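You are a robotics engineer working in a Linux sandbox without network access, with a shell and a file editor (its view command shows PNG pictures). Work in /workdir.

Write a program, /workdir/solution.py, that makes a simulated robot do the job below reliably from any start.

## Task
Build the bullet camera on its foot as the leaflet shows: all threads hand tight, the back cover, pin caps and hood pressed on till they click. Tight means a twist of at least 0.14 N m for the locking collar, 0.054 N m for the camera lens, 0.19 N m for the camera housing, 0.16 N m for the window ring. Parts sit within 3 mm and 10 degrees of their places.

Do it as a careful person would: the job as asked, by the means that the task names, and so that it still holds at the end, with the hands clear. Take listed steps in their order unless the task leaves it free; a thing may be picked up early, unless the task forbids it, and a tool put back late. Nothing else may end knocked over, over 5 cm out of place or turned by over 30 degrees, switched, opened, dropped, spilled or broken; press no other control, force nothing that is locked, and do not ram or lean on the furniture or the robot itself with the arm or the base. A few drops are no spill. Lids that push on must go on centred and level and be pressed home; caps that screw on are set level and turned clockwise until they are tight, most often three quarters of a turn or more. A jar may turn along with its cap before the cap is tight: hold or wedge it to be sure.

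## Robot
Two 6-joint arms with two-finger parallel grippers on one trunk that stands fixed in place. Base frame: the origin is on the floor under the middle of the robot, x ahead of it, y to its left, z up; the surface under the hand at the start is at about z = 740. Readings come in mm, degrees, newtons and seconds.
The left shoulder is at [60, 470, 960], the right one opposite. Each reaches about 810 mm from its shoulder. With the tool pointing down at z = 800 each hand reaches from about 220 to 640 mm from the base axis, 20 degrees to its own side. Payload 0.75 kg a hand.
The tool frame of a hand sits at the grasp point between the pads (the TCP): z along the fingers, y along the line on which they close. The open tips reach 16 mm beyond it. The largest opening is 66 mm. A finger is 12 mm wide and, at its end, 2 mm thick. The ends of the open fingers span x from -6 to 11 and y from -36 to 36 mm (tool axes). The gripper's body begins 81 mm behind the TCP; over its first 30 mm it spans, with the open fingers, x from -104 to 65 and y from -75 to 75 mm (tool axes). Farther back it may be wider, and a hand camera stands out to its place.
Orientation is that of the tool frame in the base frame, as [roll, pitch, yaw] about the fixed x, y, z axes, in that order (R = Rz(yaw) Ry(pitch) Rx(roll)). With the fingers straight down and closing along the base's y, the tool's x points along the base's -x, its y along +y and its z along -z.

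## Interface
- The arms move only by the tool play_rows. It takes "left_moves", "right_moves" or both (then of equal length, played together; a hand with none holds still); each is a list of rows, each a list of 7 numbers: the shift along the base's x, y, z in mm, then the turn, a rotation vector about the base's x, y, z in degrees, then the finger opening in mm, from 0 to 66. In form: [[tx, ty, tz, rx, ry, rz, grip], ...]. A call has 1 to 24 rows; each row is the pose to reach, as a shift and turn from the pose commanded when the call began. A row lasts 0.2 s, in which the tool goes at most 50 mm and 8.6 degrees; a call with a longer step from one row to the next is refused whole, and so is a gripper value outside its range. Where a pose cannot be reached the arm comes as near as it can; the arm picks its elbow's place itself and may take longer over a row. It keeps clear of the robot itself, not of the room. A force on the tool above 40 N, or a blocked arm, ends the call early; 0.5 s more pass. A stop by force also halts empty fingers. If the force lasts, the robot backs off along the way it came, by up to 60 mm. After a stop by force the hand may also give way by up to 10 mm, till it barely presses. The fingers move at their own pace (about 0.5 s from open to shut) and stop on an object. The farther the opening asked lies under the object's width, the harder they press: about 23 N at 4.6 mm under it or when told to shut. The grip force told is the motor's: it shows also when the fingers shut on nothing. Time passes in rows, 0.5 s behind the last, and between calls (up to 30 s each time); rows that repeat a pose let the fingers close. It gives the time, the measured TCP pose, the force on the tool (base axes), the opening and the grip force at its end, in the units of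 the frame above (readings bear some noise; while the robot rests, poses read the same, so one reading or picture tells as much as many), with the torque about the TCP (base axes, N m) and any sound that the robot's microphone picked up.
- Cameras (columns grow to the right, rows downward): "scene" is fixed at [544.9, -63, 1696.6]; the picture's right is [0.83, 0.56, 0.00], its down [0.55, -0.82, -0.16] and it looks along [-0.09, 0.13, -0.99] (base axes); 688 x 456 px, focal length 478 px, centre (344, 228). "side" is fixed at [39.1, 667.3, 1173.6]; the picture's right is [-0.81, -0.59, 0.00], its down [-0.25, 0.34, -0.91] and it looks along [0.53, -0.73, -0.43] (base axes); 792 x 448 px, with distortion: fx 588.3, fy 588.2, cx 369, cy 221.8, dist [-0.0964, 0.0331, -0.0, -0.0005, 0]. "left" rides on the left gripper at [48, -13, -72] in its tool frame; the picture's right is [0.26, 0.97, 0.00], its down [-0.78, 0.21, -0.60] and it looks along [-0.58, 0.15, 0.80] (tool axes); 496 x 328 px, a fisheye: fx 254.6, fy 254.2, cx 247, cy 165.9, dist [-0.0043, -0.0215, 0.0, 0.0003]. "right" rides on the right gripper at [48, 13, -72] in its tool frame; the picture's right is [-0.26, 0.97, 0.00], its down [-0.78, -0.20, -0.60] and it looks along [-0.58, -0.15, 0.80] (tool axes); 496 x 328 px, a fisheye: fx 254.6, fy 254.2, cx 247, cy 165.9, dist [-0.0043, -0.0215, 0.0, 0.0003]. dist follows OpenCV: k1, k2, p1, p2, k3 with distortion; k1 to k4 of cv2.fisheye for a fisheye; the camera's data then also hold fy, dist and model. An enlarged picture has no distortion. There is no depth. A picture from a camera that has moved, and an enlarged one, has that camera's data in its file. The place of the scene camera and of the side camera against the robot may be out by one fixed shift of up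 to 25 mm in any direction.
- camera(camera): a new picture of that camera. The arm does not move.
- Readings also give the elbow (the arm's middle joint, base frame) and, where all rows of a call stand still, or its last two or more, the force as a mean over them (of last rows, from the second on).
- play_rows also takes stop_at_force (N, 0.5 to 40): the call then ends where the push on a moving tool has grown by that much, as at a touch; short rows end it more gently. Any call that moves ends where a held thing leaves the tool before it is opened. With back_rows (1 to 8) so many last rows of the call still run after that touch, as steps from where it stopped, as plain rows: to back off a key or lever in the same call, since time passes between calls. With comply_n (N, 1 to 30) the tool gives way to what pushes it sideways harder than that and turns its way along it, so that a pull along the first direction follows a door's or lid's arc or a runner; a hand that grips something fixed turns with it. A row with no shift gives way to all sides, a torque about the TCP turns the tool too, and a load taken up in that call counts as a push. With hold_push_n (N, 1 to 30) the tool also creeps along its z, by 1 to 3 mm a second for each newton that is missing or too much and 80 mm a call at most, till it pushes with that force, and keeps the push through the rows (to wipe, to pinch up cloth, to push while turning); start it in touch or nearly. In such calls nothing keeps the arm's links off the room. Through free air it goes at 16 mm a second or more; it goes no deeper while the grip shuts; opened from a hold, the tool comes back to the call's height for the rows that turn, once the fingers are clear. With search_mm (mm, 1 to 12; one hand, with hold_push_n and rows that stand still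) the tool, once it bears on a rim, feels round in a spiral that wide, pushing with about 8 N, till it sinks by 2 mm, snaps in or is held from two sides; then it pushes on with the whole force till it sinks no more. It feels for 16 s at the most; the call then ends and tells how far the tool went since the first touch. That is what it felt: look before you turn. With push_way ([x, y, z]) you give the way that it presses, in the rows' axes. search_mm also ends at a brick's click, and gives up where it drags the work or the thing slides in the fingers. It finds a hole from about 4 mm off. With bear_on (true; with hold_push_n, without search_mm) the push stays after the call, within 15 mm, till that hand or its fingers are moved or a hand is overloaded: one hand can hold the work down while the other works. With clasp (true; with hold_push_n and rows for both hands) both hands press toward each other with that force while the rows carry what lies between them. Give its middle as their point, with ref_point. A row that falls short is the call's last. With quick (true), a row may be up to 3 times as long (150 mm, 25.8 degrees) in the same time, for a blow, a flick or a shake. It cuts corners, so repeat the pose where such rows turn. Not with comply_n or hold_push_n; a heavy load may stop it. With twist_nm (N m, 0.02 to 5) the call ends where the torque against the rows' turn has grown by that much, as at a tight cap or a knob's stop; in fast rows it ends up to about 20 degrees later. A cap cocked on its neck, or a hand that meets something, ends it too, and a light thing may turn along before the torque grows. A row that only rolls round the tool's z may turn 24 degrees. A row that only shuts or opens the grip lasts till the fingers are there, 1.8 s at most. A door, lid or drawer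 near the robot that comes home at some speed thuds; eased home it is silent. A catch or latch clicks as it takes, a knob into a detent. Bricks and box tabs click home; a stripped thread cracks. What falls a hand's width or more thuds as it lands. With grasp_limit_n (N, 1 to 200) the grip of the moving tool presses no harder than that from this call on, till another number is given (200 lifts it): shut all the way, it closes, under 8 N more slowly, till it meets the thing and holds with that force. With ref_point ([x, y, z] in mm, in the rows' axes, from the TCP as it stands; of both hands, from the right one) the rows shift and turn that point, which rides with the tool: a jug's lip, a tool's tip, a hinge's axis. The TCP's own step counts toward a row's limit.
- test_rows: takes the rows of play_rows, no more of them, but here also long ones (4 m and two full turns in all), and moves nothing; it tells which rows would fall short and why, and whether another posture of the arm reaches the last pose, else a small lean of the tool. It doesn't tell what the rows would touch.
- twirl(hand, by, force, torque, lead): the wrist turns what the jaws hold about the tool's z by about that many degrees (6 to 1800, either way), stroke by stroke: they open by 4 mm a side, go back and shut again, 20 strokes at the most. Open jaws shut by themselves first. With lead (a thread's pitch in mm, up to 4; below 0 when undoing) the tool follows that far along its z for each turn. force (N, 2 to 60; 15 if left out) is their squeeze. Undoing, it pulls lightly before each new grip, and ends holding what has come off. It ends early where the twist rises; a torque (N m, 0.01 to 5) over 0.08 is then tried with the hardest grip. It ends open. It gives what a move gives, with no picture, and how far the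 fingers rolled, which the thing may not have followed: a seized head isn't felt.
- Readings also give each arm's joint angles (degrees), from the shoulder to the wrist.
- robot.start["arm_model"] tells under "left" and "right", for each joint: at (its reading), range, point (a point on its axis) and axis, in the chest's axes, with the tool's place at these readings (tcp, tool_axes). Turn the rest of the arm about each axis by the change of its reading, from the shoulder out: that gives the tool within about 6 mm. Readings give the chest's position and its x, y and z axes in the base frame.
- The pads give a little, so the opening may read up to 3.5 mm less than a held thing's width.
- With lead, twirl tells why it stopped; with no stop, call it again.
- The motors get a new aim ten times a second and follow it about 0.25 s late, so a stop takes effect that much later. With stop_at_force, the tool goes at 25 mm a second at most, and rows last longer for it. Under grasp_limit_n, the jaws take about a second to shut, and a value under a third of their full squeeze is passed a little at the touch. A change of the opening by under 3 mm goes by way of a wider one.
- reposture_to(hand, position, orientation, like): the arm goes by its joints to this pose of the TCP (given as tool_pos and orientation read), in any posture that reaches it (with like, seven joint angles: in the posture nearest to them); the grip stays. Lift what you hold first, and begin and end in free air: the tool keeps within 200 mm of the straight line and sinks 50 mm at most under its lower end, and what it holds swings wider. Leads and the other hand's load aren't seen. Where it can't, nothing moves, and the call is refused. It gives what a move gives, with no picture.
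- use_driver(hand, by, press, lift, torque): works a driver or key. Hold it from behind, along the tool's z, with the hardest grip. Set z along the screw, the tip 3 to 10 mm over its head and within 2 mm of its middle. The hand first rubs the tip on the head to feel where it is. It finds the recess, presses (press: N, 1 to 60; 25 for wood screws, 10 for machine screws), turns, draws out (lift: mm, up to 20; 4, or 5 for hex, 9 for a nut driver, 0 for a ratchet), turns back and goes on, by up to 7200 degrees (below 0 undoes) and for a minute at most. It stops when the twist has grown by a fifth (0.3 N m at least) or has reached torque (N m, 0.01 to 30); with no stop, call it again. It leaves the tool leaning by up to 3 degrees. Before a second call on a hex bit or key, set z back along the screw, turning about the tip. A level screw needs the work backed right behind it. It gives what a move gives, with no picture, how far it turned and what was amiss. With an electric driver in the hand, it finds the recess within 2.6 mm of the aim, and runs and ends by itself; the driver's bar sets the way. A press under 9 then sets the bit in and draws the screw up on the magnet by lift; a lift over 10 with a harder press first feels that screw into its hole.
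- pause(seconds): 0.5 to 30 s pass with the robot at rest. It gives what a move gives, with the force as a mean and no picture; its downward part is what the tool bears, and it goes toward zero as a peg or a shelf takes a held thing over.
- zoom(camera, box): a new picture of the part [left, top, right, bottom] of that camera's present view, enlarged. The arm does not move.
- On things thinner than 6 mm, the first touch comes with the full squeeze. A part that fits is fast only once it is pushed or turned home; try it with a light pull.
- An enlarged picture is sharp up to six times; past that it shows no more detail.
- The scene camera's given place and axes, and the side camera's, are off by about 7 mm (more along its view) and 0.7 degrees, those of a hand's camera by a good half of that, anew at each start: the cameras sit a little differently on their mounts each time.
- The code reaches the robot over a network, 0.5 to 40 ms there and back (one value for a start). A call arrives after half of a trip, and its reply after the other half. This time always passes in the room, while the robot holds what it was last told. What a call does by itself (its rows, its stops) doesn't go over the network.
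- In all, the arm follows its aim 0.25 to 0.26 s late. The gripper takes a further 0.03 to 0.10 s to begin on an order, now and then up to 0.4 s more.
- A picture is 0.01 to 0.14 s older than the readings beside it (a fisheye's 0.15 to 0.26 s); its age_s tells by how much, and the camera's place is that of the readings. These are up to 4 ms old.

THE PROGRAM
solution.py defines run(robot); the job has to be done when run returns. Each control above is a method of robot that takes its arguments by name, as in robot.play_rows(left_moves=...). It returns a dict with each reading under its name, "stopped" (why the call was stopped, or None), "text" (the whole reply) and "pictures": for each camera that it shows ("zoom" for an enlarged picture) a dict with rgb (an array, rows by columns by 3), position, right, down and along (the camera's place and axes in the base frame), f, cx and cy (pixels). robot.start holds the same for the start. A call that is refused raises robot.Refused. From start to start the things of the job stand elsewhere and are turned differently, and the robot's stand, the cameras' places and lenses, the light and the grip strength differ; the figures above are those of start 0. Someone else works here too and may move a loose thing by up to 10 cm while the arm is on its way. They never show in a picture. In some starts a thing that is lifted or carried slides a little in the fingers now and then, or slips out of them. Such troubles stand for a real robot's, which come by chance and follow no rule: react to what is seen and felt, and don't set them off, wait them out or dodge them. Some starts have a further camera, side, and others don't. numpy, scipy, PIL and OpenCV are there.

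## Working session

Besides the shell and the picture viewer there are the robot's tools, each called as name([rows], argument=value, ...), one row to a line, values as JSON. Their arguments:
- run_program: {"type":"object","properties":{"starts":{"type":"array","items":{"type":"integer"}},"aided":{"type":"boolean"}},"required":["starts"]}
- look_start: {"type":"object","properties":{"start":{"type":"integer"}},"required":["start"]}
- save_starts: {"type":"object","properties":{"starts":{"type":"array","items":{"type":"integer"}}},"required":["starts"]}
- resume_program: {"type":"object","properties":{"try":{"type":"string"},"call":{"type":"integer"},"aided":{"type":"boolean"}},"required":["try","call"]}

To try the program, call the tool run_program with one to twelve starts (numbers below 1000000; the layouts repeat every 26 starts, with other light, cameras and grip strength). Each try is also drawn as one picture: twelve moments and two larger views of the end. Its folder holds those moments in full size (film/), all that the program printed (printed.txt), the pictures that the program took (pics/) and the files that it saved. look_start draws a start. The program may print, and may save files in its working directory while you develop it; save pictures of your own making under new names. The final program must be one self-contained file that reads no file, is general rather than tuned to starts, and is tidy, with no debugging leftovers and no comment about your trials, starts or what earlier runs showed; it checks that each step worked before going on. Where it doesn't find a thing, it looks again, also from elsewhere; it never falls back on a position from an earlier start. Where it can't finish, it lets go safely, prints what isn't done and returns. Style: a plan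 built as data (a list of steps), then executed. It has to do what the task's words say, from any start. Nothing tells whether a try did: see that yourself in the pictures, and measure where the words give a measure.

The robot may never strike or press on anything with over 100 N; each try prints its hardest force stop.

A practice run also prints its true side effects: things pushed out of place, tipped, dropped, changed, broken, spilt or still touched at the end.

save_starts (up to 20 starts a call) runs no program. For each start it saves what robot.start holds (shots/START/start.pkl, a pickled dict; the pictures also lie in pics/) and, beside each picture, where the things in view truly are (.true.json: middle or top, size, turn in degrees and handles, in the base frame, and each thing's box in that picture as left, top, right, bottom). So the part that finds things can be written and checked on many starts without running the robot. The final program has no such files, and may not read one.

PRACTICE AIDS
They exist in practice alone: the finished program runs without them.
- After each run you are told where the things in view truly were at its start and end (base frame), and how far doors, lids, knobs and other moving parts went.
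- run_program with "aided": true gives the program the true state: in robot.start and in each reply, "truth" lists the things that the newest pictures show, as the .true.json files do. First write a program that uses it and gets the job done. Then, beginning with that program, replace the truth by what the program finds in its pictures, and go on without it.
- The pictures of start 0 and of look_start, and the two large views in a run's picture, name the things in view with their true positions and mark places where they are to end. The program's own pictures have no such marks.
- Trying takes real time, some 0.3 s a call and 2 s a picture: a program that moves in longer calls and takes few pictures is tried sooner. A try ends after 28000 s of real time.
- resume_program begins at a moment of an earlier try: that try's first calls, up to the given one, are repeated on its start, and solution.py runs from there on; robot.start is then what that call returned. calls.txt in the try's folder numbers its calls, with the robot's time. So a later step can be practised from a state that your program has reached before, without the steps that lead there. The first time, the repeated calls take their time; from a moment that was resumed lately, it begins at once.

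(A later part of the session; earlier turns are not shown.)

```bash
cd /workdir; cat src/j_planning.py src/j_seeing.py src/c_parts.py
```

```text
# ---------------------------------------------------------------- choosing grasps

# Grasps form a table. Its columns go round the part's axis; its rows are tilts of a grip on the sides, then two grips on the ends.
TILTS, YAWS = np.arange(-55, 126, 5), np.arange(0, 360, 10)
TURNS = np.array([[grasp_pose(0, yaw, tilt) for yaw in YAWS] for tilt in TILTS])
END_GRIPS = np.array([[tool_pose((0, 0, 0), yaw, 90, roll) @ pose(-GRIP) for yaw in YAWS] for roll in (-90, 90)])


def strain(arm, poses):
    """How awkward tool poses are for an arm; infinite where it cannot take them."""
    q = arm.model.joints(poses)
    spare = np.minimum(q - LOWEST, HIGHEST - q)
    cost = (np.maximum(1 - spare / (18, 20, 29, 66, 21, 26), 0) ** 2 * (2, 3, 4.2, 3.5, 3, 2.5)).sum(-1)
    cost += (q[..., 3] / 70) ** 2 + 1.5 * np.maximum(2.5 - spare[..., 1], 0) ** 2
    return np.where((spare > 0).all(-1), cost, np.inf)


def within_limits(arm, poses, grace):
    q = arm.model.joints(poses)
    return ((q > LOWEST - grace) & (q < HIGHEST + (grace, 1, grace, grace, grace, grace))).all()


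def opening_for(kind, spare=13):
    return int(min(WIDEST, round(KINDS[kind].width + spare)))


def leeway(kind, T, poses):
    """How far back from those poses the fingers come and go, if the part at T nearly fills them."""
    return unit(np.cross(T[:3, 2], poses[..., :3, 1])) * 22 * (KINDS[kind].width > WIDEST - 6)


@dataclass
class Holds:
    """The table of grasps of a part in one pose: each arm's cost, the tool's pose, the width gripped and the opening."""
    costs: np.ndarray
    poses: np.ndarray
    widths: np.ndarray
    openings: np.ndarray


def holds(arms, kind, T, terrain, rise, spares=(13, 7), climb=5.5):
    """All ways to hold a part at T and rise from there. To clear the terrain, the fingers may take it up to climb higher."""
    poses = np.vstack([T @ lift(KINDS[kind].height) @ TURNS, T @ lift(length(kind) / 2) @ END_GRIPS])
    widths = np.r_[np.full(len(TURNS), KINDS[kind].width), np.full(len(END_GRIPS), length(kind))][:, None] + 0 * YAWS
    lean = np.degrees(np.arccos(np.clip(-poses[..., 2, 2], -1, 1)))
    costs = np.array([np.maximum(strain(arm, poses), 0.5 * strain(arm, lift(rise) @ poses)) for arm in arms])
    costs += np.where(lean < 58, (lean / 38) ** 2 + 6 * poses[..., 2, 1] ** 2, np.inf)
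    costs[:, len(TURNS):] += 1 if KINDS[kind].width < 20 else np.inf
    best, openings, climbs = np.full(lean.shape, np.inf), 0 * widths, np.zeros((*lean.shape, 3))
    for (i, spare), width in itertools.product(enumerate(spares), np.unique(widths)):
        cells = np.nonzero(np.isfinite(costs).any(0) & (widths == width) & (best > 3 * i))
        opening, tools = int(min(WIDEST, round(width + spare))), poses[cells]
        fingers = apply_all(tools, gripper_points(opening)[0])
        up = np.clip(1.4 - terrain.above(fingers, 1).min(1), 0, climb)
        shifts = 0.7 * up[:, None] * tools[:, :3, 2] * (1, 1, 0) * (T[2, 2] > 0.9)
        shifts[:, 2] = up = np.clip(1.4 - terrain.above(fingers + shifts[:, None], 1).min(1), 0, climb)
        tools[:, :3, 3] += shifts
        room = terrain.room(tools, opening)
        if leeway(kind, T, tools).any():
            tools[:, :3, 3] += leeway(kind, T, tools)
            room = np.minimum(room, terrain.room(tools, opening))
        extra = np.where(room > 0, np.interp(room, Terrain.MARGINS, (6, 2, 0.6, 0)), np.inf) + 3 * i + (up / 3) ** 2
        better = extra < best[cells]
        cells = tuple(index[better] for index in cells)
        best[cells], openings[cells], climbs[cells] = extra[better], opening, shifts[better]
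    poses[..., :3, 3] += climbs
    return Holds(costs + best, poses, widths, openings)


def cheapest_leg(start, end, symmetry):
    """The best way to carry between two cost tables: its cost, the grasp, and its yaw at the end."""
    period = len(YAWS) // symmetry if symmetry else 1
    ends = end.reshape(*end.shape[:2], -1, period)
    total = start + np.tile(ends.min(2), len(YAWS) // period)
    arm, tilt, yaw = np.unravel_index(total.argmin(), total.shape)
    return total[arm, tilt, yaw], (arm, tilt, yaw), ends[arm, tilt, :, yaw % period].argmin() * period + yaw % period


def within_reach(arm, T):
    """T, drawn in towards the shoulder if the arm would be stretched too far."""
    for _ in range(40):
        if arm.model.joints(T)[2] > LOWEST[2] + 1:
            break
        T = pose(4 * unit((arm.model.base - T)[:3, 3] * (1, 1, 0))) @ T
    return T


def route(arm, goal, terrain, load):
    """Joint readings along the lowest way to a tool pose that passes well over everything."""
    points = np.vstack([*gripper_points(int(arm.opening)), load])[::3]
    ends = arm.T, goal
    for level in np.arange(min(T[2, 3] for T in ends), 300, 20):
        rises = [max(least, level - T[2, 3]) for least, T in zip((0, 12), ends)]
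        ups = [[arm.model.joints(within_reach(arm, lift(z) @ T)) for z in np.linspace(0, rise, int(rise / 15) + 2)]
               for rise, T in zip(rises, ends)]
        swept = apply_all(arm.model.tool(np.linspace(ups[0][-1], ups[1][-1], 16)), points)
        away = max(norm(swept[0, :, :2] - swept[-1, :, :2], axis=1))
        if away < 8 or terrain.above(swept, 12).min() > 14:
            break
    return ups[0][1:] + ups[1][::-1]


def clearance(arm, path, other, poses):
    """How near one arm comes to the other, each at any of its list of joint readings."""
    return cdist(arm.skeleton(np.array(path)).reshape(-1, 3), other.skeleton(np.array(poses)).reshape(-1, 3)).min()


def eye_pose(arm, point, distance, yaw, dip, tilt):
    """The tool's pose from which its camera sees the point, looking towards yaw and down by dip."""
    T = tool_pose((0, 0, 0), yaw, tilt)
    return pose(point - distance * rot(UP * yaw) @ rot((0, dip, 0))[:, 0] - apply(T, arm.model.mount[:3, 3])) @ T


def heading(arm, point):
    return np.degrees(np.arctan2(*(point - arm.model.base[:3, 3])[1::-1]))
# ---------------------------------------------------------------- finding the kit and its parts

def find_mat(views):
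    """The kit's pose in the base frame: where the mat's outline takes in most blue and least wood; or None."""
    xs, ys = np.meshgrid(np.arange(0, 1100, 5), np.arange(-800, 800, 5), indexing="ij")
    points, votes = np.dstack([xs, ys, 0 * xs + 750]), np.zeros(xs.shape, np.float32)
    for view in views:
        pixels = view.pixels(points)
        r, g, b = np.moveaxis(view.sample(view.rgb, pixels) + 10.0, -1, 0)
        votes += view.within(pixels) * (1.0 * ((b > 1.3 * r) & (b > 1.1 * g) & (b > 80)) - ((r > 1.3 * b) & (r > 90)))
    options = []
    for yaw in range(-40, 41, 2):
        local = (np.dstack(np.meshgrid(*[np.arange(-400, 401, 5)] * 2, [0], indexing="ij")) @ rot(UP * yaw)).T
        inside = np.all([(low < v) & (v < high) for v, (low, high) in zip(local, MAT)], 0).T
        scores = cv2.filter2D(votes, -1, inside.astype(np.float32), borderType=cv2.BORDER_CONSTANT)
        options.append((scores.max() - 2 * abs(yaw), yaw, scores.argmax()))
    score, yaw, cell = max(options)
    return pose(points.reshape(-1, 3)[cell]) @ turn(z=yaw) if score > 2000 else None


GRID = np.stack(np.meshgrid(np.arange(-276, 232, 2.0), np.arange(-470, 472, 2.0), 0, indexing="ij"), -1)[:, :, 0]
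FIXTURES = (np.abs(GRID[..., 0] + 35) > 225) | np.any([(np.abs(GRID[..., :2] - at) < half).all(-1) for at, half, _ in NESTS], 0)


def disc(radius):
    return cv2.getStructuringElement(cv2.MORPH_ELLIPSE, (2 * int(radius / 2) + 1,) * 2)


def colour_shares(views, height):
    """For each place of the grid, at that height over the ground: the share of the pictures that show each colour."""
    points = GRID + UP * (ground(GRID) + height)[..., None]
    votes = np.zeros((*GRID.shape[:2], len(COLOURS)), np.float32)
    for view in views:
        shown = cv2.resize(np.uint8(view.shows(points[1::3, 1::3])), GRID.shape[1::-1], interpolation=cv2.INTER_NEAREST)
        pixels = view.pixels(points)
        i, j = np.nonzero(cv2.erode(shown, disc(4)) & view.within(pixels))
        u, v = np.rint(pixels[i, j]).astype(int).T
        votes[i, j, view.colours[v, u]] += (200 / norm(points[i, j] - view.T[:3, 3], axis=1)) ** 2
    return votes / (votes.sum(2, keepdims=True) + 0.05)


def find_clutter(shares, parts, size):
    """Where things of over that size, which are no parts, stand beside the mat."""
    bare = cv2.blur(shares[..., COLOURS.index("wood")], (3, 3)) > 0.3
    other = ~bare & (ground(GRID, 8) < 0) & (GRID[..., 0] > MAT[0][0] - 30) & ~footprints(parts, 8)
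    return cv2.morphologyEx(np.uint8(other), cv2.MORPH_OPEN, disc(size / 2)) > 0


def footprints(parts, margin):
    covered = np.zeros(GRID.shape[:2], np.uint8)
    for part in parts:
        cv2.fillConvexPoly(covered, cv2.convexHull(np.int32(np.rint((part.points - GRID[0, 0])[::7, 1::-1] / 2))), 1)
    return cv2.dilate(covered, disc(margin)) > 0


def seeds(kind, shares, taken):
    """The likeliest places for a part: blobs of its colours that do not run on to both sides."""
    radius, scores = KINDS[kind].width / 2, []
    shades = KINDS[kind].shades + [COLOURS.index("dark")] * (kind in ("housing", "hood"))
    steps = [np.rint(rot(UP * a)[:2, 0] * (radius + 2)).astype(int) for a in range(0, 180, 30)]
    for layer in shares[:1 + (length(kind) > 15) + (length(kind) > 40)]:
        own = cv2.filter2D(layer[..., shades].sum(2) * ~taken, -1, np.float32(disc(radius) / disc(radius).sum()))
        beside = [np.minimum(np.roll(own, step, (0, 1)), np.roll(own, -step, (0, 1))) for step in steps]
        scores.append(own - np.max(beside, 0))
    scores = np.max(scores, 0) * ~taken
    peaks = np.nonzero((scores >= cv2.dilate(scores, disc(0.6 * radius + 6))) & (scores > 0.08))
    return GRID[peaks][np.argsort(-scores[peaks])]


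def postures(kind):
    """The ways in which a part may stand, lean or lie."""
    rings = [(0, 1), (12, 8), (24, 12), (36, 16), (48, 16), (KINDS[kind].lying[-1], 20)]
    if KINDS[kind].width < 20:
        rings = [(0, 1), (25, 6), (90, 9)] if kind == "spacer" else [(0, 1), (25, 6), (90, 18), (180, 1)]
    return [rot(rot(UP * (180 if kind == "spacer" and tilt == 90 else 360) * i / count)[:, 0] * tilt)
            for tilt, count in rings for i in range(count)]


def rested(kind, R, places):
    """The origins of a part that is turned by R and rests on the ground with its middle over those places."""
    points = (cloud(kind, 1 + KINDS[kind].width // 10) - UP * length(kind) / 2) @ R.T
    points = points[points[:, 2] < points[:, 2].min() - TABLE]
    heights = (ground(places[:, None] + points) - points[:, 2]).max(1)
    return np.c_[places[:, :2], heights] - R[:, 2] * length(kind) / 2


def match(kind, views, R, origins, others, blur, handicaps=0.0):
    """Of the poses with these origins, the one whose edges best suit the pictures; and its score."""
    T, scores, total = pose(origins.mean(0), R), np.zeros(len(origins)), 0.3
    middle = R[:, 2] * length(kind) / 2
    for view in views:
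        points, tangents, _ = view.edges_of(SHAPES[kind], T, others)
        if len(points) >= 10:
            some = slice(None, None, len(points) // 80 + 1)
            pixels, normals = view.normals(apply(T, points[some]), tangents[some] @ R.T)
            shifts = view.pixels(origins + middle) - view.pixels(T[:3, 3] + middle)
            scores += edge_scores(view, pixels, normals, shifts, blur)
            total += 1
    scores = scores / total - handicaps
    return scores.max(), pose(origins[scores.argmax()], R)


def colour_share(kind, views, T):
    """How much of the part's shape at T has the part's colours in the pictures."""
    points = cloud(kind, 1 + KINDS[kind].width // 10)
    points = apply(T, points + (2 if KINDS[kind].width < 20 else 0.8) * unit(UP * length(kind) / 2 - points))
    hits = []
    for view in views:
        u, v = np.rint(view.pixels(points[view.shows(points)])).astype(int).T
        hits += list(np.isin(view.colours[v, u], KINDS[kind].shades))
    return np.mean(hits) if hits else 0.0


def hole_turn(kind, view, T):
    """How far a board at T has to be turned to put its holes where the picture has them, with nothing beside them."""
    yaws, scores = np.arange(-90, 90, 3), []
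    for P in (T @ turn(z=yaw) for yaw in yaws):
        points, tangents, _ = view.edges_of(HOLES, P, [(SHAPES[kind], P)])
        pixels, normals = view.normals(apply(P, points), tangents @ P[:3, :3].T)
        scores.append(len(points) and edge_scores(view, pixels, normals, np.mgrid[-1:2, -1:2].reshape(2, -1).T, 3).max())
    beside = np.max([np.roll(scores, i) for i in (-8, -7, -6, 6, 7, 8)], 0)
    return yaws[np.argmax(scores - 0.7 * beside - 0.08 * (np.abs(yaws) > 4))]


def polish(kind, views, T, shift, tilt, others, search=0):
    """Fit a part from T, which is that far out in place and tilt; returns how well it fits, from 0 to 1, and its pose."""
    shape, symmetry, near = SHAPES[kind], KINDS[kind].symmetry, views[0].lens.get("model") != "fisheye"
    middle = pose(apply(T, UP * length(kind) / 2))
    sigma = spread((*shift, 0.01, 0.01, 0.01), T, middle) + spread((0, 0, 0, tilt, tilt, 6 if symmetry else 0), T, pose(middle[:3, 3], T[:3, :3]))
    found = fit(shape, views, T, sigma, search, others, reaches=(8, 6, 4, 3, 2, 2)[0 if near else 1:])
    if symmetry:
        if kind in BOARDS:
            yaw = hole_turn(kind, views[0], found.T) if near else 0
        else:
            yaw = max(range(0, 360 // symmetry, 10),
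                      key=lambda yaw: match(kind, views, found.T[:3, :3] @ rot(UP * yaw), found.T[None, :3, 3], others, 1.5)[0])
        found = fit(shape, views, found.T @ turn(z=yaw), sigma, 0, others, reaches=(4, 3, 2, 2))
    return found.share * min(1.0, (0.55 if near else 0.25) + colour_share(kind, views, found.T)), found.T


def held_pose(kind, views, T, pads, others):
    """Fit a part that was last known at T, and may have slid between the pads or turned about them."""

    def settled(start):
        found = fit(SHAPES[kind], views, start, spread((1.5, 0.4, 1.5, 2.5 if kind in BOARDS else 1, 3, 1), start, pads), 0, others, reaches=(7, 5, 4, 3, 2.5, 2))
        step = gap(pads, found.T @ inv(T) @ pads)
        return found.share - 0.008 * norm(step[:3]) - 0.003 * norm(step[3:]), found

    results = [settled(T)]
    if results[0][0] < 0.8:
        ticks, options = np.arange(-7, 7.1, 0.7), []
        slides = np.array([(x, y, z) for x in ticks for y in (-0.6, 0, 0.6) for z in ticks if np.hypot(x, z) < 8])
        for pivot in (0, -5, 5, -10, 10, -16, 16, -23, 23, -30, 30):
            P = pads @ turn(y=pivot) @ inv(pads) @ T
            handicaps = 0.004 * norm(slides, axis=1) + 0.001 * abs(pivot)
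            options.append(match(kind, views, P[:3, :3], P[:3, 3] + slides @ pads[:3, :3].T, others, 5, handicaps))
        results += [settled(P) for _, P in sorted(options, key=lambda option: -option[0])[:3]]
    return max(results, key=lambda result: result[0])[1]


def nearest_views(views, kind, place):
    """The five pictures that show a part at that place best."""
    around = place * (1, 1, 0) + UP * ground(place) + np.vstack([cloud(kind, 12), UP])
    return sorted(views, key=lambda view: -view.shows(around).mean() ** 2 * view.scale(place))[:5]


def examine(kind, views, place, reach, turns, parts):
    """The best pose of a part near that place, in any of those postures; and how well it fits, from 0 to 1."""
    ticks = np.arange(-reach, reach + 0.1, 0.8 + reach / 12)
    places = place + np.array([(x, y, 0) for x in ticks for y in ticks if np.hypot(x, y) <= reach + 1])
    views = nearest_views(views, kind, place)
    others = [(p.shape, p.T) for p in parts if norm(p.middle - place) < 90] + [(SHAPES["kit"], pose())] * bool(ground(place, -10))
    blur = float(np.clip(np.round(1.2 * views[0].scale(place)), 2, 5))
    options = sorted((match(kind, views[:4], R, rested(kind, R, places), (), blur) for R in turns), key=lambda o: -o[0])
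    results = [(0.0, options[0][1])]
    middle = lift(length(kind) / 2)
    flipped = [(score, T @ middle @ turn(x=180) @ inv(middle)) for score, T in options[:2] if kind in ("cap", "lens") and T[2, 2] < 0.5]
    for score, T in options[:4] + flipped:
        if score > 0.17:
            quality, free = polish(kind, views, T, (3, 3, 1.5), 5, others)
            results.append((quality - 0.05 * (1 + (KINDS[kind].width < 20) + (free[2, 2] < -0.5)), free))
            for start in (T, free):
                if angle(start[:3, 2], UP) < 5 + 150 / KINDS[kind].width:
                    level = swing(start[:3, 2], UP) @ start[:3, :3]
                    origin = rested(kind, level, apply(start, [UP * length(kind) / 2]))[0]
                    results.append(polish(kind, views, pose(origin, level), (2, 2, 0.2), 0, others))
    quality, T = max(results, key=lambda result: result[0])
    witnesses = sum(view.shows(apply(T, [UP * length(kind) / 2]))[0] for view in views)
    return quality * (1 if witnesses > 1 else 0.72), T


def find_parts(views, parts, kinds, mistaken):
    """Look for one more part for each of the kinds listed; returns those that were found, and the clutter."""
    shares = [colour_shares(views, height) for height in (5, 15, 32)]
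    kinds, found = list(kinds), []
    for small, thorough in itertools.product((False, True), repeat=2):
        for kind in KINDS:
            if kind in kinds and small == (KINDS[kind].width < 20):
                known = parts + found
                clutter = np.uint8(find_clutter(shares[0], known, 60 if small else 120))
                taken = FIXTURES | footprints(known, 4) | (cv2.dilate(clutter, disc(6)) > 0)
                places = seeds(kind, shares, taken)[:(4 if thorough else 8) + 4 * kinds.count(kind)]
                turns = postures(kind)[:None if thorough else 1]
                reach = 4 + 0.35 * KINDS[kind].width
                results = [examine(kind, views, place, reach, turns, known) for place in places]
                for quality, T in sorted(results, key=lambda result: -result[0]):
                    part = Part(kind, T, quality=quality)
                    apart = all(cdist(part.points[::9], p.points[::9]).min() > 0.5 and norm(p.middle - part.middle) > 8 for p in parts + found)
                    apart &= all(p.kind != kind or norm((p.middle - part.middle)[:2]) > 10 for p in mistaken)
                    if kind in kinds and quality > (0.35 if thorough else 0.7) and apart:
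                        kinds.remove(kind)
                        found.append(part)
    return found, GRID[find_clutter(shares[0], parts + found, 60)]
# ---------------------------------------------------------------- the kit
# A part's frame has z along its axis, from its lowest face up. The kit's frame lies on the mat
# under the foot, with x towards the leaflet.

CREASE, HIDDEN = "crease", "hidden"
PINS = ((0, -17), (0, 17))
MAT = (-210, 110), (-300, 300)
TABLE = -10.0


def tube(r, z0, z1, bore=0.0, mark=()):
    return [(bore, z0), (r, z0), (r, z1, *mark), (bore, z1, *mark)]


def foot_shape():
    s = Shape().box((-28, 28), (-28, 28), (0, 7), edges=False)
    s.lathe([(0, 7), (12, 7), (12, 29.7), (9.9, 30, HIDDEN), (9.9, 40.5, HIDDEN), (9.4, 42, CREASE), (0, 42)])
    corners = [(4.3, 6.3, 42), (-4.3, 6.3, 42), (-4.3, -6.3, 42), (4.3, -6.3, 42)]
    for i, at in enumerate(itertools.product((-20, 20), repeat=2)):
        s.circle(2.25, 7.2, at).line(corners[i - 1], corners[i])
    return s


def cover_shape():
    s = Shape().box((-4, 4), (-6, 6), (0, 25))
    s.lathe([(0, 25), (27.8, 25), (27.8, 25.3, HIDDEN), (28, 25.4), (28, 30, CREASE), (24.7, 30, HIDDEN), (24.7, 39), (23, 41), (0, 41)])
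    for at in PINS:
        s.lathe([(0, 41), (1.5, 41), (1.5, 73.5), (0.5, 76), (0, 76)], at)
    return s


def board_shape():
    s = Shape().lathe(tube(22.3, 0, 1.6))
    for at in PINS:
        s.circle(1.95, 1.6, at)
    return s


def power_shape():
    s = board_shape().box((-9, 9), (-7, 7), (1.6, 10.1))
    for x in (-5.7, 5.7):
        s.line((x, -7, 10.3), (x, 7, 10.3))
    return s


def infrared_shape():
    s = board_shape().lathe([(9, 1.6), (12, 1.6, CREASE), (12, 8.6, CREASE), (9, 8.6, CREASE)])
    for a in np.radians([middle + off for middle in (0, 180) for off in (-50, -25, 0, 25, 50)]):
        s.lathe([(*corner, HIDDEN) for corner in tube(2.5, 1.6, 7)], (17 * np.cos(a), 17 * np.sin(a)))
    return s


def hood_shape():
    s = Shape().lathe([(28.7, 0), (31.25, 0), (31.25, 28.5), (25.65, 28.5, CREASE), (25.65, 26.3), (28.7, 26.3, HIDDEN)])
    arc = np.radians(np.linspace(-84, 84, 9))
    rim = np.c_[np.cos(arc), np.sin(arc), 0 * arc]
    top = 32.8, 40.3, 44.3, 46.6, 47.2, 46.6, 44.3, 40.3, 32.8
    for i in range(8):
        s.block([r * rim[j] + UP * z for r in (28.9, 31.2) for j in (i, i + 1) for z in (28.5, top[j] - 0.1)])
        for r, side in ((31.4, 1), (28.7, -1)):
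            s.line(*(r * rim[j] + UP * top[j] for j in (i, i + 1)), (side * unit(rim[i] + rim[i + 1]), UP))
    return s


def kit_shape():
    s = Shape(2.5).box(*MAT, (TABLE, 0), edges=False)
    corners = [(MAT[0][i], MAT[1][j], 0) for i, j in ((0, 0), (1, 0), (1, 1), (0, 1))]
    for i in range(4):
        s.line(corners[i - 1], corners[i])
    for (x, y), (a, b), height in NESTS:
        s.box((x - a, x + a), (y - b, y + b), (0, height))
    for y in (223, 247):
        s.box((14, 76), (y - 3, y + 3), (0, 8))
    return s


def stands_shape():
    s = Shape()
    for kind in BOARDS:
        s.lathe(tube(20, 0, 8), STANDS[kind][:2])
    return s


HOLES = Shape(0.5).circle(1.95, 1.6, PINS[0]).circle(1.95, 1.6, PINS[1])
BOARDS = ("power", "sensor", "infrared")
STANDS = {"seal": (45, 231, 8), "power": (-45, 235, 8), "sensor": (-135, 235, 8), "infrared": (-135, 155, 8)}
NESTS = (((0, 0), (36.5, 36.5), 7.2), ((20, 125), (10.2, 12.2), 14.0), ((-75, -85), (12.2, 12.2), 5.2))

SHAPES = {
    "kit": kit_shape(),
    "stands": stands_shape(),
    "foot": foot_shape(),
    "collar": Shape().lathe([(10.3, 0), (14.9, 0), (14.9, 12, CREASE), (10.3, 12, CREASE)]),
    "cover": cover_shape(),
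    "seal": Shape().lathe(tube(28, 0, 4, 25.2)),
    "power": power_shape(),
    "sensor": board_shape().lathe([(6.3, 1.6), (9, 1.6, CREASE), (9, 9.6, CREASE), (7.1, 10, CREASE)]),
    "infrared": infrared_shape(),
    "spacer": Shape(0.8).lathe([(1.95, 0), (4.65, 0), (4.65, 10.7, CREASE), (2.6, 11, HIDDEN), (1.95, 10.3, CREASE)]),
    "cap": Shape(0.8).lathe([(0, 0), (4.45, 0), (4.45, 11.1, CREASE), (3.6, 12), (0, 12)]).ring(4.45, 8.5)
    .circle(1.95, 0, faces=((0, -1), (0, -1))),
    "lens": Shape(1).lathe([(0, 0), (5.9, 0), (5.9, 6, HIDDEN), (8, 6), (8, 25), (7, 26), (0, 26)]).ring(8.1, 13.2, 14.4),
    "housing": Shape(2).lathe([(25, 0), (28, 0), (28, 53.4, CREASE), (27.4, 54), (26, 54, HIDDEN), (25, 53, CREASE)]),
    "window": Shape().lathe([(0, 0), (24.5, 0), (24.5, 7, HIDDEN), (28, 7), (28, 15.5, CREASE), (27.5, 16),
                             (21.2, 16, CREASE), (21.2, 14, CREASE), (0, 14)]),
    "hood": hood_shape(),
}
```

```bash
cd /workdir; cat src/d_vision.py; sed -n 1,200p src/a_maths.py
```

```text
# ---------------------------------------------------------------- fitting shapes to pictures

def camera_pose(picture):
    U, _, V = np.linalg.svd(np.array([picture[k] for k in ("right", "down", "along")]).T)
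    return pose(picture["position"], U @ V)


def project(lens, points):
    """Pixels of points that are given in the camera's frame."""
    x, y, z = np.moveaxis(points, -1, 0)
    if lens.get("model") == "fisheye":
        r = np.hypot(x, y) + 1e-9
        a = np.arctan2(r, z)
        scale = a * (1 + sum(k * a ** (2 * i + 2) for i, k in enumerate(lens["dist"]))) / r
    else:
        scale = 1 / np.maximum(z, 1e-3)
    return np.stack([lens["f"] * x * scale + lens["cx"],
                     lens.get("fy", lens["f"]) * y * scale + lens["cy"]], -1) - PIXEL_CENTRE


PIXEL_CENTRE, FINE = 0.5, 64                # pictures are kept as whole numbers, in steps of 1 / FINE
PALETTE = {
    "mat": [(105, 155, 183), (68, 106, 130)], "wood": [(185, 147, 104), (125, 96, 64)],
    "white": [(235, 230, 215), (150, 146, 135), (150, 168, 175)], "dark": [(35, 37, 38), (72, 74, 74), (58, 72, 84)],
    "yellow": [(220, 195, 70), (140, 115, 30)], "orange": [(220, 130, 70), (150, 80, 40)],
    "red": [(160, 60, 62), (200, 125, 130)], "green": [(60, 130, 70), (120, 165, 120)],
    "blue": [(50, 70, 150), (120, 128, 195)],
}
COLOURS = list(PALETTE)


def tint(rgb):
    r, g, b = np.moveaxis(np.log(rgb, dtype=np.float32), -1, 0)
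    return np.stack([r - b, 2.5 * g - 1.25 * (r + b), 0.5 * g], -1)


def colour_map(rgb):
    """For each pixel, the index of the nearest colour of the palette, with the mat as the light's gauge."""
    rgb = cv2.GaussianBlur(rgb + np.float32(10), (0, 0), 0.7)
    r, g, b = np.moveaxis(rgb, -1, 0)
    mat = rgb[(b > 1.4 * r) & (b > 1.05 * g) & (g > 1.2 * r) & (b > 110)]
    if len(mat) > 3000:
        rgb = rgb * (PALETTE["mat"][0] / np.median(mat, 0))
    names, samples = zip(*[(i, sample) for i, name in enumerate(COLOURS) for sample in PALETTE[name]])
    colours = np.take(np.uint8(names), cdist(tint(rgb).reshape(-1, 3), tint(samples)).argmin(1)).reshape(r.shape)
    fringes = cv2.morphologyEx(np.uint8(colours == COLOURS.index("white")), cv2.MORPH_TOPHAT, np.ones((4, 4)))
    return np.where(fringes, COLOURS.index("mat"), colours)


class View:
    """A picture, the pose of its camera, and the shapes (with poses) that may hide things in it."""

    def __init__(self, picture, T, screens=()):
        self.lens = {k: v for k, v in picture.items() if k != "rgb"}
        self.rgb = picture["rgb"]
        self.T = T
        self.screens = list(screens)
        self.slop = 0.001, 0.001            # how far the camera may be off, across and along the line of sight
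        self.image = np.int16(cv2.GaussianBlur(np.sqrt(self.rgb.astype(np.float32) + 20) * 20, (0, 0), 0.7) * FINE)
        self.fields = {}

    def colours(self):
        return colour_map(self.rgb)

    def pixels(self, points):
        return project(self.lens, apply(inv(self.T), points))

    def within(self, pixels, margin=3):
        size = np.array(self.rgb.shape[1::-1])
        lit = norm(pixels - size / 2, axis=-1) < 0.53 * size[0] if self.lens.get("model") == "fisheye" else True
        return lit & ((pixels > margin) & (pixels < size - 1 - margin)).all(-1)

    def shows(self, points):
        """Which of the points lie in the picture with no screen before them."""
        shown = self.within(self.pixels(points))
        for screen, at in self.screens:
            shown[shown] = ~screen.hides(apply(inv(at), points[shown]), apply(inv(at), self.T[:3, 3]))
        return shown

    def scale(self, point):
        """Pixels to a mm at that point."""
        return self.lens["f"] / norm(point - self.T[:3, 3])

    def sample(self, image, pixels):
        flat = pixels.reshape(len(pixels), -1, 2).astype(np.float32)
        values = cv2.remap(image, flat, None, cv2.INTER_LINEAR, borderMode=cv2.BORDER_REPLICATE)
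        return np.float32(values.reshape(*pixels.shape[:-1], -1))

    def field(self, blur):
        """Edge strength by direction (as a doubled angle), spread over about blur pixels."""
        if blur not in self.fields:
            image = cv2.GaussianBlur(np.float32(self.image) / FINE, (0, 0), 0.5 * blur)
            gx, gy = (cv2.Scharr(image, -1, *d) * (np.hypot(0.5 * blur, 1.0) / 12.8) for d in ((1, 0), (0, 1)))
            xx, yy, xy = (gx * gx).sum(2), (gy * gy).sum(2), (gx * gy).sum(2)
            total = xx + yy
            peak = cv2.dilate(total, np.ones((2 * int(1.5 * blur) + 1,) * 2, np.uint8))
            self.fields[blur] = np.int16(FINE ** 2 * np.dstack([xx - yy, 2 * xy]) / (np.sqrt(total * peak) + 14 ** 2)[..., None])
        return self.fields[blur]

    def edges_of(self, shape, T, others=()):
        """The shape's edge points that show in this picture: places, tangents (shape frame), tags."""
        eye = apply(inv(T), self.T[:3, 3])
        points, tangents, out, tags = shape.outline(eye)
        keep = np.flatnonzero(self.within(self.pixels(apply(T, points))))
        for screen, at in [(shape, T), *others, *self.screens]:
            if len(keep):
                loose = points[keep] + 0.1 * out[keep] + 0.3 * unit(eye - points[keep])
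                keep = keep[~screen.hides(apply(inv(at) @ T, loose), apply(inv(at), self.T[:3, 3]))]
        return points[keep], tangents[keep], tags[keep]

    def normals(self, points, tangents):
        pixels = self.pixels(points)
        along = unit(self.pixels(points + 0.05 * tangents) - pixels)
        return pixels, along[:, ::-1] * (1, -1)

    def offsets(self, pixels, normals, reach):
        """How far along its normal each point has an edge of the picture, and how clear that is."""
        steps = np.arange(-int(reach) - 2, int(reach) + 3, dtype=float)
        sideways = normals[:, ::-1] * (1, -1)
        grid = pixels[:, None] + steps[:, None] * normals[:, None]
        rows = [self.sample(self.image, grid + k * sideways[:, None]) / FINE for k in (-1.5, 0, 1.5)]
        profile = sum(rows) / 3
        across = norm(profile[:, 2:] - profile[:, :-2], axis=2)
        lengthwise = norm(rows[2] - rows[0], axis=2)[:, 2:-2] / 1.5
        left, mid, right = across[:, :-2], across[:, 1:-1], across[:, 2:]
        strength = np.maximum(mid - 1.2 * lengthwise, 0) * (mid >= left) * (mid > right)
        clear = strength / (strength + 14) * (strength > 4)
        best = (clear * np.exp(-1.5 * (steps[2:-2] / reach) ** 2)).argmax(1)
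        pick = np.arange(len(pixels)), best
        fine = 0.5 * (left - right)[pick] / np.minimum((left - 2 * mid + right)[pick], -1e-6)
        return steps[2:-2][best] + np.clip(fine, -0.5, 0.5), clear[pick]


@dataclass
class Fit:
    T: np.ndarray
    share: float = 0.0                      # of the visible edge points, how many lie on edges
    count: int = 0
    weight: np.ndarray = None               # information that the pictures give on a nudge of T
    shifts: np.ndarray = None               # how far the shape seems off T in each picture


def edge_scores(view, pixels, normals, shifts, blur):
    """How well the points lie on edges of the picture after each of the shifts."""
    doubled = np.c_[normals[:, 0] ** 2 - normals[:, 1] ** 2, 2 * normals[:, 0] * normals[:, 1]]
    values = (view.sample(view.field(blur), pixels[:, None] + shifts) * doubled[:, None]).sum(2) / FINE ** 2
    return np.maximum(values, -0.2).mean(0)


def best_shift(view, pixels, normals, reach):
    """The shift in the picture, of reach pixels at most, that lays the points best on edges."""
    blur = 1.5 if reach < 20 else 2.5 if reach < 45 else 4.0
    stride = max(1, len(pixels) // 160)
    pixels, normals = pixels[::stride], normals[::stride]
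    ticks = np.arange(-(reach // blur), reach // blur + 1) * blur
    shifts = np.stack(np.meshgrid(ticks, ticks), -1).reshape(-1, 2)
    shifts = shifts[norm(shifts, axis=1) <= reach + 0.1]
    scores = edge_scores(view, pixels, normals, shifts, blur) - 0.04 * (norm(shifts, axis=1) / max(reach, 1)) ** 2
    return shifts[scores.argmax()], scores.max()


def edge_equations(view, T, points, tangents, reach, search):
    """What one picture says of a nudge of T: normal equations, and how many points lie on edges."""
    points = apply(T, points)
    pixels, normals = view.normals(points, tangents @ T[:3, :3].T)
    if reach is None:
        shift, _ = best_shift(view, pixels, normals, min(90, search * view.scale(points.mean(0))))
        offsets, trust, good = normals @ shift, np.full(len(points), 0.3), 0
    else:
        offsets, clear = view.offsets(pixels, normals, reach)
        trust = clear / (1 + (offsets / (0.35 * reach)) ** 2) ** 2 / (0.5 * reach) ** 2
        good = ((clear > 0) & (np.abs(offsets) < 1.3)).sum()
    slope = ((view.pixels(points + 0.01 * np.eye(3)[:, None]) - pixels) * normals).sum(2).T * 100
    J = np.c_[slope, np.radians(np.cross(points - T[:3, 3], slope))]
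    trust = trust * min(1.0, 150 / len(points)) * 2
    return J.T @ (J * trust[:, None]), J.T @ (offsets * trust), good


def fit(shape, views, T, sigma, search=0.0, others=(), prior=None, reaches=(7, 5, 4, 3, 2.5, 2, 2)):
    """Move the shape from pose T till its edges lie on those of the pictures.

    sigma (spreads or a covariance) tells how sure the prior pose (T unless given) is along and about
    the outer axes; search is how far, in mm, the shape may lie from T across the line of sight.
    """
    prior = T if prior is None else prior
    stiff = np.linalg.inv(sigma if np.ndim(sigma) == 2 else np.diag(np.square(sigma)))
    shifts = np.zeros((len(views), 3))
    for i, reach in enumerate((None,) * (search > 0) + tuple(reaches)):
        if i < 2 or i % 3 == 0:
            edges = [view.edges_of(shape, pose(shift) @ T, others)[:2] for view, shift in zip(views, shifts)]
        weight, pull, good, count, kept = np.zeros((6, 6)), np.zeros(6), 0, 0, []
        for view, shift, (points, tangents) in zip(views, shifts, edges):
            if len(points) >= 6:
                W, p, hits = edge_equations(view, pose(shift) @ T, points, tangents, reach, search)
                along = np.outer(*[unit(T[:3, 3] - view.T[:3, 3])] * 2)
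                firm = (np.eye(3) - along) / view.slop[0] ** 2 + along / view.slop[1] ** 2
                give, rest = np.linalg.inv(W[:3, :3] + firm), p[:3] - firm @ shift
                weight += W - W[:, :3] @ give @ W[:3]
                pull += p - W[:, :3] @ give @ rest
                good, count = good + hits, count + len(points)
                kept.append((shift, give, rest, W[:3]))
        step = np.linalg.solve(weight + stiff, pull + stiff @ gap(T, prior))
        for shift, give, rest, W in kept:
            shift += give @ (rest - W @ step)
        T = nudged(T, step)
    return Fit(T, good / max(count, 1), count, weight, shifts)
"""Build the bullet camera on its foot, in the order of the leaflet.

Lengths are in mm, angles in degrees, poses are 4 x 4 matrices.
"""
import contextlib
import functools
import itertools
import re
from dataclasses import dataclass

import cv2
import numpy as np
from scipy.spatial import ConvexHull
from scipy.spatial.distance import cdist
from scipy.spatial.transform import Rotation

cv2.setNumThreads(1)


# ---------------------------------------------------------------- poses

UP = np.array([0.0, 0.0, 1.0])
norm = np.linalg.norm


def unit(v):
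    v = np.asarray(v, float)
    return v / (norm(v, axis=-1, keepdims=True) + 1e-12)


def rot(vector):
    return cv2.Rodrigues(np.radians(np.asarray(vector, float)))[0]


def rotvec(R):
    return np.degrees(Rotation.from_matrix(R[:3, :3]).as_rotvec())


def pose(p=(0, 0, 0), R=None):
    T = np.eye(4)
    T[:3, 3] = p
    if R is not None:
        T[:3, :3] = R
    return T


def turn(x=0.0, y=0.0, z=0.0):
    return pose(R=rot([x, y, z]))


def lift(z):
    return pose((0, 0, z))


def inv(T):
    return pose(-T[:3, :3].T @ T[:3, 3], T[:3, :3].T)


def apply(T, points):
    return np.asarray(points, float) @ T[:3, :3].T + T[:3, 3]


def apply_all(poses, points):
    return points @ np.swapaxes(poses[..., :3, :3], -1, -2) + poses[..., None, :3, 3]


def nudged(T, step):
    """T shifted by step[:3] and turned about its own origin by step[3:], both in outer axes."""
    return pose(T[:3, 3] + step[:3], rot(step[3:]) @ T[:3, :3])


def gap(A, B):
    """The step that nudges A into B."""
    return np.r_[B[:3, 3] - A[:3, 3], rotvec(B[:3, :3] @ A[:3, :3].T)]


def swing(a, b):
    """The shortest turn that takes direction a to direction b."""
    axis = np.cross(a, b)
    if norm(axis) < 1e-9:
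        axis = np.cross(a, [0.6, 0.8, 0.0]) + np.cross(a, [0.0, 0.0, 0.1])
    return rot(unit(axis) * angle(a, b))


def angle(a, b):
    return float(np.degrees(np.arccos(np.clip(unit(a) @ unit(b), -1, 1))))


def wrap(a, period=360.0):
    return (a + period / 2) % period - period / 2


def yaw_of(T):
    return float(np.degrees(np.arctan2(T[1, 0] - T[0, 1], T[0, 0] + T[1, 1])))
```

```bash
cd /workdir; cat src/b_shapes.py src/g_gripper.py; cat dev/vw.py dev/lg.sh dev/mont.py dev/plan1.py
```

```text
# ---------------------------------------------------------------- shapes

class Shape:
    """A rigid shape: turned profiles and convex blocks, with points along its edges.

    An edge point holds its place, its tangent, the normals of the two faces that meet there,
    whether it shows as a crease (and not only as an outline), and a tag.
    """

    def __init__(self, step=1.5):
        self.step = step
        self.bands = np.zeros((0, 6))       # x, y, r0, z0, r1, z1
        self.walls = []                     # x, y, r, z0, z1, tag
        self.blocks = []                    # planes n . p + d <= 0
        self.facets = []                    # the blocks' triangles
        self.edges = np.zeros((0, 14))
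        self.tags = []

    def _tag(self, name):
        self.tags.append(name)
        return len(self.tags) - 1

    def _add(self, points, tangent, face_a, face_b, crease, name):
        columns = [np.broadcast_to(v, points.shape) for v in (points, tangent, face_a, face_b)]
        marks = np.tile([crease, self._tag(name)], (len(points), 1))
        self.edges = np.vstack([self.edges, np.hstack(columns + [marks])])

    def circle(self, r, z, at=(0, 0), faces=((0, 1), (0, 1)), crease=True):
        count = int(np.clip(2 * np.pi * r / self.step, 16, 120))
        a = np.arange(count) * 2 * np.pi / count
        out = np.c_[np.cos(a), np.sin(a), 0 * a]
        self._add(out * r + [*at, z], np.cross(UP, out), *(out * n[0] + UP * n[1] for n in faces),
                  crease, f"circle {r} {z} {at}")
        return self

    def ring(self, r, *heights):
        """Lines that run round a wall."""
        for z in heights:
            self.circle(r, z, faces=((1, 0), (1, 0)))
        return self

    def line(self, a, b, faces=(UP, UP), crease=True):
        a, b = np.array(a, float), np.array(b, float)
        count = int(np.clip(norm(b - a) / self.step, 3, 100))
        t = (np.arange(count) + 0.5)[:, None] / count
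        self._add(a + t * (b - a), unit(b - a), *faces, crease, f"line {a} {b}")
        return self

    def lathe(self, profile, at=(0, 0)):
        """A turned solid. The corners (r, z[, mark]) go up the outside and down the inside.

        The mark "crease" makes a corner show from all sides, "hidden" keeps it and the wall above
        it out of the edges.
        """
        corners = np.array([c[:2] for c in profile], float)
        ahead = np.roll(corners, -1, axis=0)
        normals = unit(np.c_[ahead[:, 1] - corners[:, 1], corners[:, 0] - ahead[:, 0]])
        for i, ((r, z), (r1, z1)) in enumerate(zip(corners, ahead)):
            mark = profile[i][2:]
            if r > 0 or r1 > 0:
                self.bands = np.vstack([self.bands, [*at, r, z, r1, z1]])
            if "hidden" in mark:
                continue
            if r > 0.5:
                self.circle(r, z, at, (normals[i - 1], normals[i]), "crease" in mark)
            if r == r1 and z1 > z + 1.4:
                self.walls.append((*at, r, z, z1, self._tag(f"wall {r} {z} {at}")))
        return self

    def block(self, corners):
        hull = ConvexHull(np.array(corners, float))
        self.blocks.append(np.unique(hull.equations.round(6), axis=0))
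        self.facets.append(hull.points[hull.simplices])
        return self

    def box(self, x, y, z, crease=True, edges=True):
        spans = np.array([sorted(x), sorted(y), sorted(z)], float)
        self.block(list(itertools.product(*spans)))
        for axis, i, j in itertools.product(range(3 if edges else 0), (0, 1), (0, 1)):
            u, v = (axis + 1) % 3, (axis + 2) % 3
            ends = np.zeros((2, 3))
            ends[:, axis], ends[:, u], ends[:, v] = spans[axis], spans[u, i], spans[v, j]
            self.line(*ends, (np.eye(3)[u] * (2 * i - 1), np.eye(3)[v] * (2 * j - 1)), crease)
        return self

    def include(self, other, T):
        """Take in another shape, which stands upright at T."""
        first = len(self.tags)
        self.tags += other.tags
        e = other.edges
        turned = [e[:, i:i + 3] @ T[:3, :3].T for i in (3, 6, 9)]
        self.edges = np.vstack([self.edges, np.hstack([apply(T, e[:, :3]), *turned, e[:, 12:] + (0, first)])])
        for x, y, r0, z0, r1, z1 in other.bands:
            x, y, z = apply(T, (x, y, 0))
            self.bands = np.vstack([self.bands, (x, y, r0, z0 + z, r1, z1 + z)])
        for x, y, r, z0, z1, tag in other.walls:
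            x, y, z = apply(T, (x, y, 0))
            self.walls.append((x, y, r, z0 + z, z1 + z, tag + first))
        self.blocks += [planes @ inv(T) for planes in other.blocks]
        return self

    def surface(self, step, blocks=slice(None)):
        """Points all over the shape, about step apart."""
        points = [np.zeros((0, 3))]
        for x, y, r0, z0, r1, z1 in self.bands:
            for r, z in np.linspace((r0, z0), (r1, z1), int(np.hypot(r1 - r0, z1 - z0) / step) + 2):
                a = np.linspace(0, 2 * np.pi, int(2 * np.pi * r / step) + 4, endpoint=False)
                points.append(np.c_[x + r * np.cos(a), y + r * np.sin(a), z + 0 * a])
        for a, b, c in itertools.chain(*self.facets[blocks]):
            count = int(max(norm(b - a), norm(c - a), norm(c - b)) / step) + 1
            u, v = np.array([(i, j) for i in range(count + 1) for j in range(count + 1 - i)]).T[..., None] / count
            points.append(a + u * (b - a) + v * (c - a))
        points = np.vstack(points)
        return points[np.unique(np.round(points / (0.6 * step)), axis=0, return_index=True)[1]]

    def outline(self, eye):
        """The edge points that face the eye: places, tangents, outward directions and tags."""
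        e = self.edges
        sight = unit(eye - e[:, :3])
        a, b = (sight * e[:, 6:9]).sum(1), (sight * e[:, 9:12]).sum(1)
        front, back = np.maximum(a, b), np.minimum(a, b)
        e = e[(front > 0.08) & ((back < 0) | (e[:, 12] > 0))]
        parts = [np.c_[e[:, :6], unit(e[:, 6:9] + e[:, 9:12]), e[:, 13]]]
        for x, y, r, z0, z1, tag in self.walls:
            d = eye[:2] - (x, y)
            if norm(d) < max(1.1 * r, 0.12 * abs(eye[2] - z0)):
                continue
            count = int(max(2, (z1 - z0) / self.step))
            rows = np.zeros((2, count, 10))
            for row, side in zip(rows, (-1, 1)):
                a = np.arctan2(d[1], d[0]) + side * np.arccos(r / norm(d))
                row[:] = (x + r * np.cos(a), y + r * np.sin(a), 0, 0, 0, 1, np.cos(a), np.sin(a), 0, tag)
                row[:, 2] = z0 + (z1 - z0) * (np.arange(count) + 0.5) / count
            parts.append(rows.reshape(-1, 10))
        rows = np.vstack(parts)
        return rows[:, :3], rows[:, 3:6], rows[:, 6:9], rows[:, 9].astype(int)

    def hides(self, points, eye):
        """Which of the points this shape hides from the eye."""
        ray = eye - points
        hidden = np.zeros(len(points), bool)
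        if len(self.bands):
            x, y, r0, z0, r1, z1 = self.bands.T
            px, py, pz = points[:, :1] - x, points[:, 1:2] - y, points[:, 2:]
            dx, dy, dz = ray[:, :1], ray[:, 1:2], ray[:, 2:] + 1e-9
            flat = z0 == z1
            t = (z0 - pz) / dz
            r = np.hypot(px + t * dx, py + t * dy)
            hit = flat & (t > 0) & (t < 1) & ((r - r0) * (r - r1) < 0)
            slope = (r1 - r0) / np.where(flat, 1, z1 - z0)
            pr, dr = r0 + slope * (pz - z0), slope * dz
            a, b, c = dx * dx + dy * dy - dr * dr + 1e-9, px * dx + py * dy - pr * dr, px * px + py * py - pr * pr
            square = b * b - a * c
            for side in (-1, 1):
                t = (side * np.sqrt(np.abs(square)) - b) / a
                z = pz + t * dz
                hit |= (square > 0) & (t > 0) & (t < 1) & ((z - z0) * (z - z1) < 0)
            hidden |= hit.any(1)
        for planes in self.blocks:
            height, rate = points @ planes[:, :3].T + planes[:, 3], ray @ planes[:, :3].T + 1e-9
            t = -height / rate
            enter, leave = np.where(rate < 0, t, 0).max(1), np.where(rate > 0, t, 1).min(1)
            hidden |= np.maximum(enter, 0) < np.minimum(leave, 1)
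        return hidden
# ---------------------------------------------------------------- the gripper, in its tool frame

GRIP = np.array([3.8, 0.0, 12.5])           # where the pads take hold
TIP = np.array([8.7, 0.0, 15.0])            # the lowest edge of the fingers when they lean
WIDEST, FULL = 66.0, 200.0                  # the largest opening, and no limit on the squeeze
GRIPPER_CORE = np.array([(0, 0, -z) for z in (0, 50, 100, 150)] + [(0, 55, -85), (0, -55, -85), (-90, 0, -120), (45, 0, -90)])


@functools.lru_cache(None)
def gripper_shape(opening, padding=0.0):
    s = Shape()
    for side in (-1, 1):
        tip = itertools.product((-1.1 - padding, 8.7 + padding), (-padding, 2 + padding), [15 + padding])
        root = itertools.product((-17 - padding, 18 + padding), (4.4 - padding, 21.4 + padding), [-30])
        s.block([(x, side * (opening / 2 + y), z) for x, y, z in (*tip, *root)])
    for side in (-1, 1):
        s.box((-26, 19 if padding else 30), side * (opening / 2 + np.array([4, 28])), (-75, -30), edges=False)
    s.box((-30, 20), (-77, 77), (-100, -72), edges=False)
    if not padding:
        s.box((20, 66), (-25, 25), (-110, -64), edges=False)
        s.box((-115, -25), (-25, 25), (-140, -95), edges=False)
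        s.box((-32, 32), (-35, 35), (-260, -100), edges=False)
    return s


def finger_edges(opening):
    s = Shape(1.2)
    seen = (unit((1, 0, -1)),) * 2
    for side in (-1, 1):
        for a, b in (((-1.1, 0, 15), (-16.95, 4.47, -30)), ((-1.1, 0, 15), (8.7, 0, 15)),
                     ((8.7, 1.97, 15), (18.02, 21.35, -30))):
            s.line(*((x, side * (opening / 2 + y), z) for x, y, z in (a, b)), seen)
    return s


def grasp_pose(height, yaw, tilt):
    """The tool's pose in the frame of a part that it holds at that height of its axis."""
    return tool_pose((0, 0, height), yaw, tilt) @ pose(-GRIP)


@functools.lru_cache(None)
def gripper_points(opening):
    """Points on the fingers, and points on the rest of the gripper."""
    shape = gripper_shape(opening)
    tips = np.vstack(shape.facets[:2]).reshape(-1, 3)
    return np.vstack([np.unique(tips, axis=0), shape.surface(5, slice(2))]), shape.surface(14, slice(2, None))
import sys; sys.path.insert(0,'/workdir/dev')
from rd import *
import lib
lib.dbg=lambda *a:None
def views(d):
    out={}
    for n,name,lens,T,q,w,screens,parts in load(f'/workdir/runs/{d}/views.pkl'):
        out[n]=(name,lens,T,q,w,screens,parts)
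    return out
def mk(v):
    name,lens,T,q,w,screens,parts=v
    pic=dict(lens,rgb=cv2.imdecode(lens['rgb'],1)); V=View(pic,T,[(gripper_shape(round(w),0.6),screens[0])] if screens else []); V.q=q
    return V,[Part(*p) for p in parts]
#!/bin/bash
# lg.sh DIR FROM TO [filter-out regex] : compact log between steps
awk -v a="$2" -v b="$3" '/^=====/{on=($2>=a&&$2<b)} on' /workdir/runs/$1/log.txt | grep -Ev "${4:-^(sight|lower|settled|stroke |stack|checked)}" | grep -v '^ *[~^]*$' | sed 's/  */ /g; s/\[ /[/g; s/ \]/]/g; s/\[-\?0\. -\?0\. -\?0\. -\?0\. -\?0\. -\?0\.\] //' | cut -c1-170
import sys
from PIL import Image, ImageDraw
def mont(files,out,cols=2,scale=1.0,label=True):
    ims=[Image.open(f).convert('RGB') for f in files]
    ims=[i.resize((int(i.width*scale),int(i.height*scale)),Image.LANCZOS) for i in ims]
    w=max(i.width for i in ims);h=max(i.height for i in ims)
    rows=(len(ims)+cols-1)//cols
    M=Image.new('RGB',(w*cols,h*rows))
    for k,i in enumerate(ims):
        if label: ImageDraw.Draw(i).text((3,3),'/'.join(files[k].split('/')[-3:]),fill=(255,255,0))
        M.paste(i,((k%cols)*w,(k//cols)*h))
    M.save(out)
if __name__=='__main__':
    mont(sys.argv[4:],sys.argv[1],int(sys.argv[2]),float(sys.argv[3]))
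import sys,glob,json,time,types; sys.path.insert(0,"/workdir/dev")
from sv import *
import lib
lib.dbg=lambda *a: None
def truth(s):
    out=[]
    for f in glob.glob(f'/workdir/shots/{s}/**/*.true.json',recursive=True):
        d=json.load(open(f)); d=d if isinstance(d,list) else d.get('things',d)
        for t in d:
            if not any(u['name']==t['name'] and norm(np.subtract(u['centre'],t['centre']))<3 for u in out): out.append(t)
    return out
def bench(s):
    st=pickle.load(open(f'/workdir/shots/{s}/start.pkl','rb')); b=Builder(types.SimpleNamespace(start=st)); tr=truth(s)
    for n,at in (('sensor board',(395,255,763)),('power board',(485,255,763))):
        c=[t for t in tr if t['name']==n]
        if c: K=np.array(c[0]['centre'])-at+[530,20,750.]; break
    for a in b.arms: a.model=Calibration(a.side,pose(-K)@a.shoulder,a.mount0); a.q=a.park
    b.parts+=[Part(k,pose(at)) for k,at in STANDS.items()]
    rng=np.random.default_rng(s)
    for t in tr:
        k=NAME.get(t['name'])
        if k and k not in STANDS:
            c=np.array(t['centre'])-K; R=rot(UP*(t['yaw']+90))
            if t['tilt']>4:
                if t['tilt']>80 or k=='cover': ax=rot(UP*rng.uniform(0,360))[:,0]
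                else:
                    d=[c[0]+210,110-c[0],c[1]+300,300-c[1]]; o=np.array([(-1,0,0),(1,0,0),(0,-1,0),(0,1,0)])[np.argmin(d)]; ax=np.cross(UP,o)
                R=rot(ax*t['tilt'])@R
            b.parts.append(Part(k,pose(rested(k,R,c[None]*(1,1,0))[0],R)))
    return b,K
if __name__=='__main__':
  for s in [int(a) for a in sys.argv[1:]] or range(26):
    b,K=bench(s); out=[]; t0=time.time()
    def desc(leg):
        part=leg.part; G=inv(part.T)@leg.tool; rel=angle(G[:3,2],-UP)*np.sign(-G[2,0])
        return f"{leg.arm.hand[0]}{leg.cost:.0f}(t{angle(part.T[:3,2],UP):.0f}g{rel:.0f}{'E' if leg.width!=KINDS[part.kind].width else ''}{'T' if leg.opening-leg.width<8 and leg.width<50 else ''})"
    for _ in range(10):
        leg=b.next_clearing()
        if leg is None: break
        out.append('<'+leg.part.kind+desc(leg)+'>'); leg.part.T=leg.goal
    for step in PLAN:
        seat=pose((*step.at,step.seat)); parts=b.loose(step.kind)
        if not parts: b.parts.append(Part(step.kind,seat,True)); continue
        txt=''
        for _ in range(5):
            leg=b.next_leg(step,parts); part=leg.part
            if not np.isfinite(leg.cost):
                try: leg=b.make_way(parts); txt+='way '+leg.part.kind
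                except Trouble: txt+='INF'; break
            txt+=desc(leg); leg.part.T=leg.goal
            if leg.last: break
        part.T=seat@turn(z=0); part.fitted=True
        if _ or leg.cost>10 or 'g-' in txt: out.append(step.kind+':'+txt)
        if step.finish=='screw':
            b.placed=part; y=b.stroke_plan(step).yaws
            if y[0]-y[-1]<65: out.append(f'[{step.kind} {y[0]-y[-1]:.0f}]')
    print(s,(K-(530,20,750))[:2],'%.0fs'%(time.time()-t0),' '.join(out),flush=True)
```

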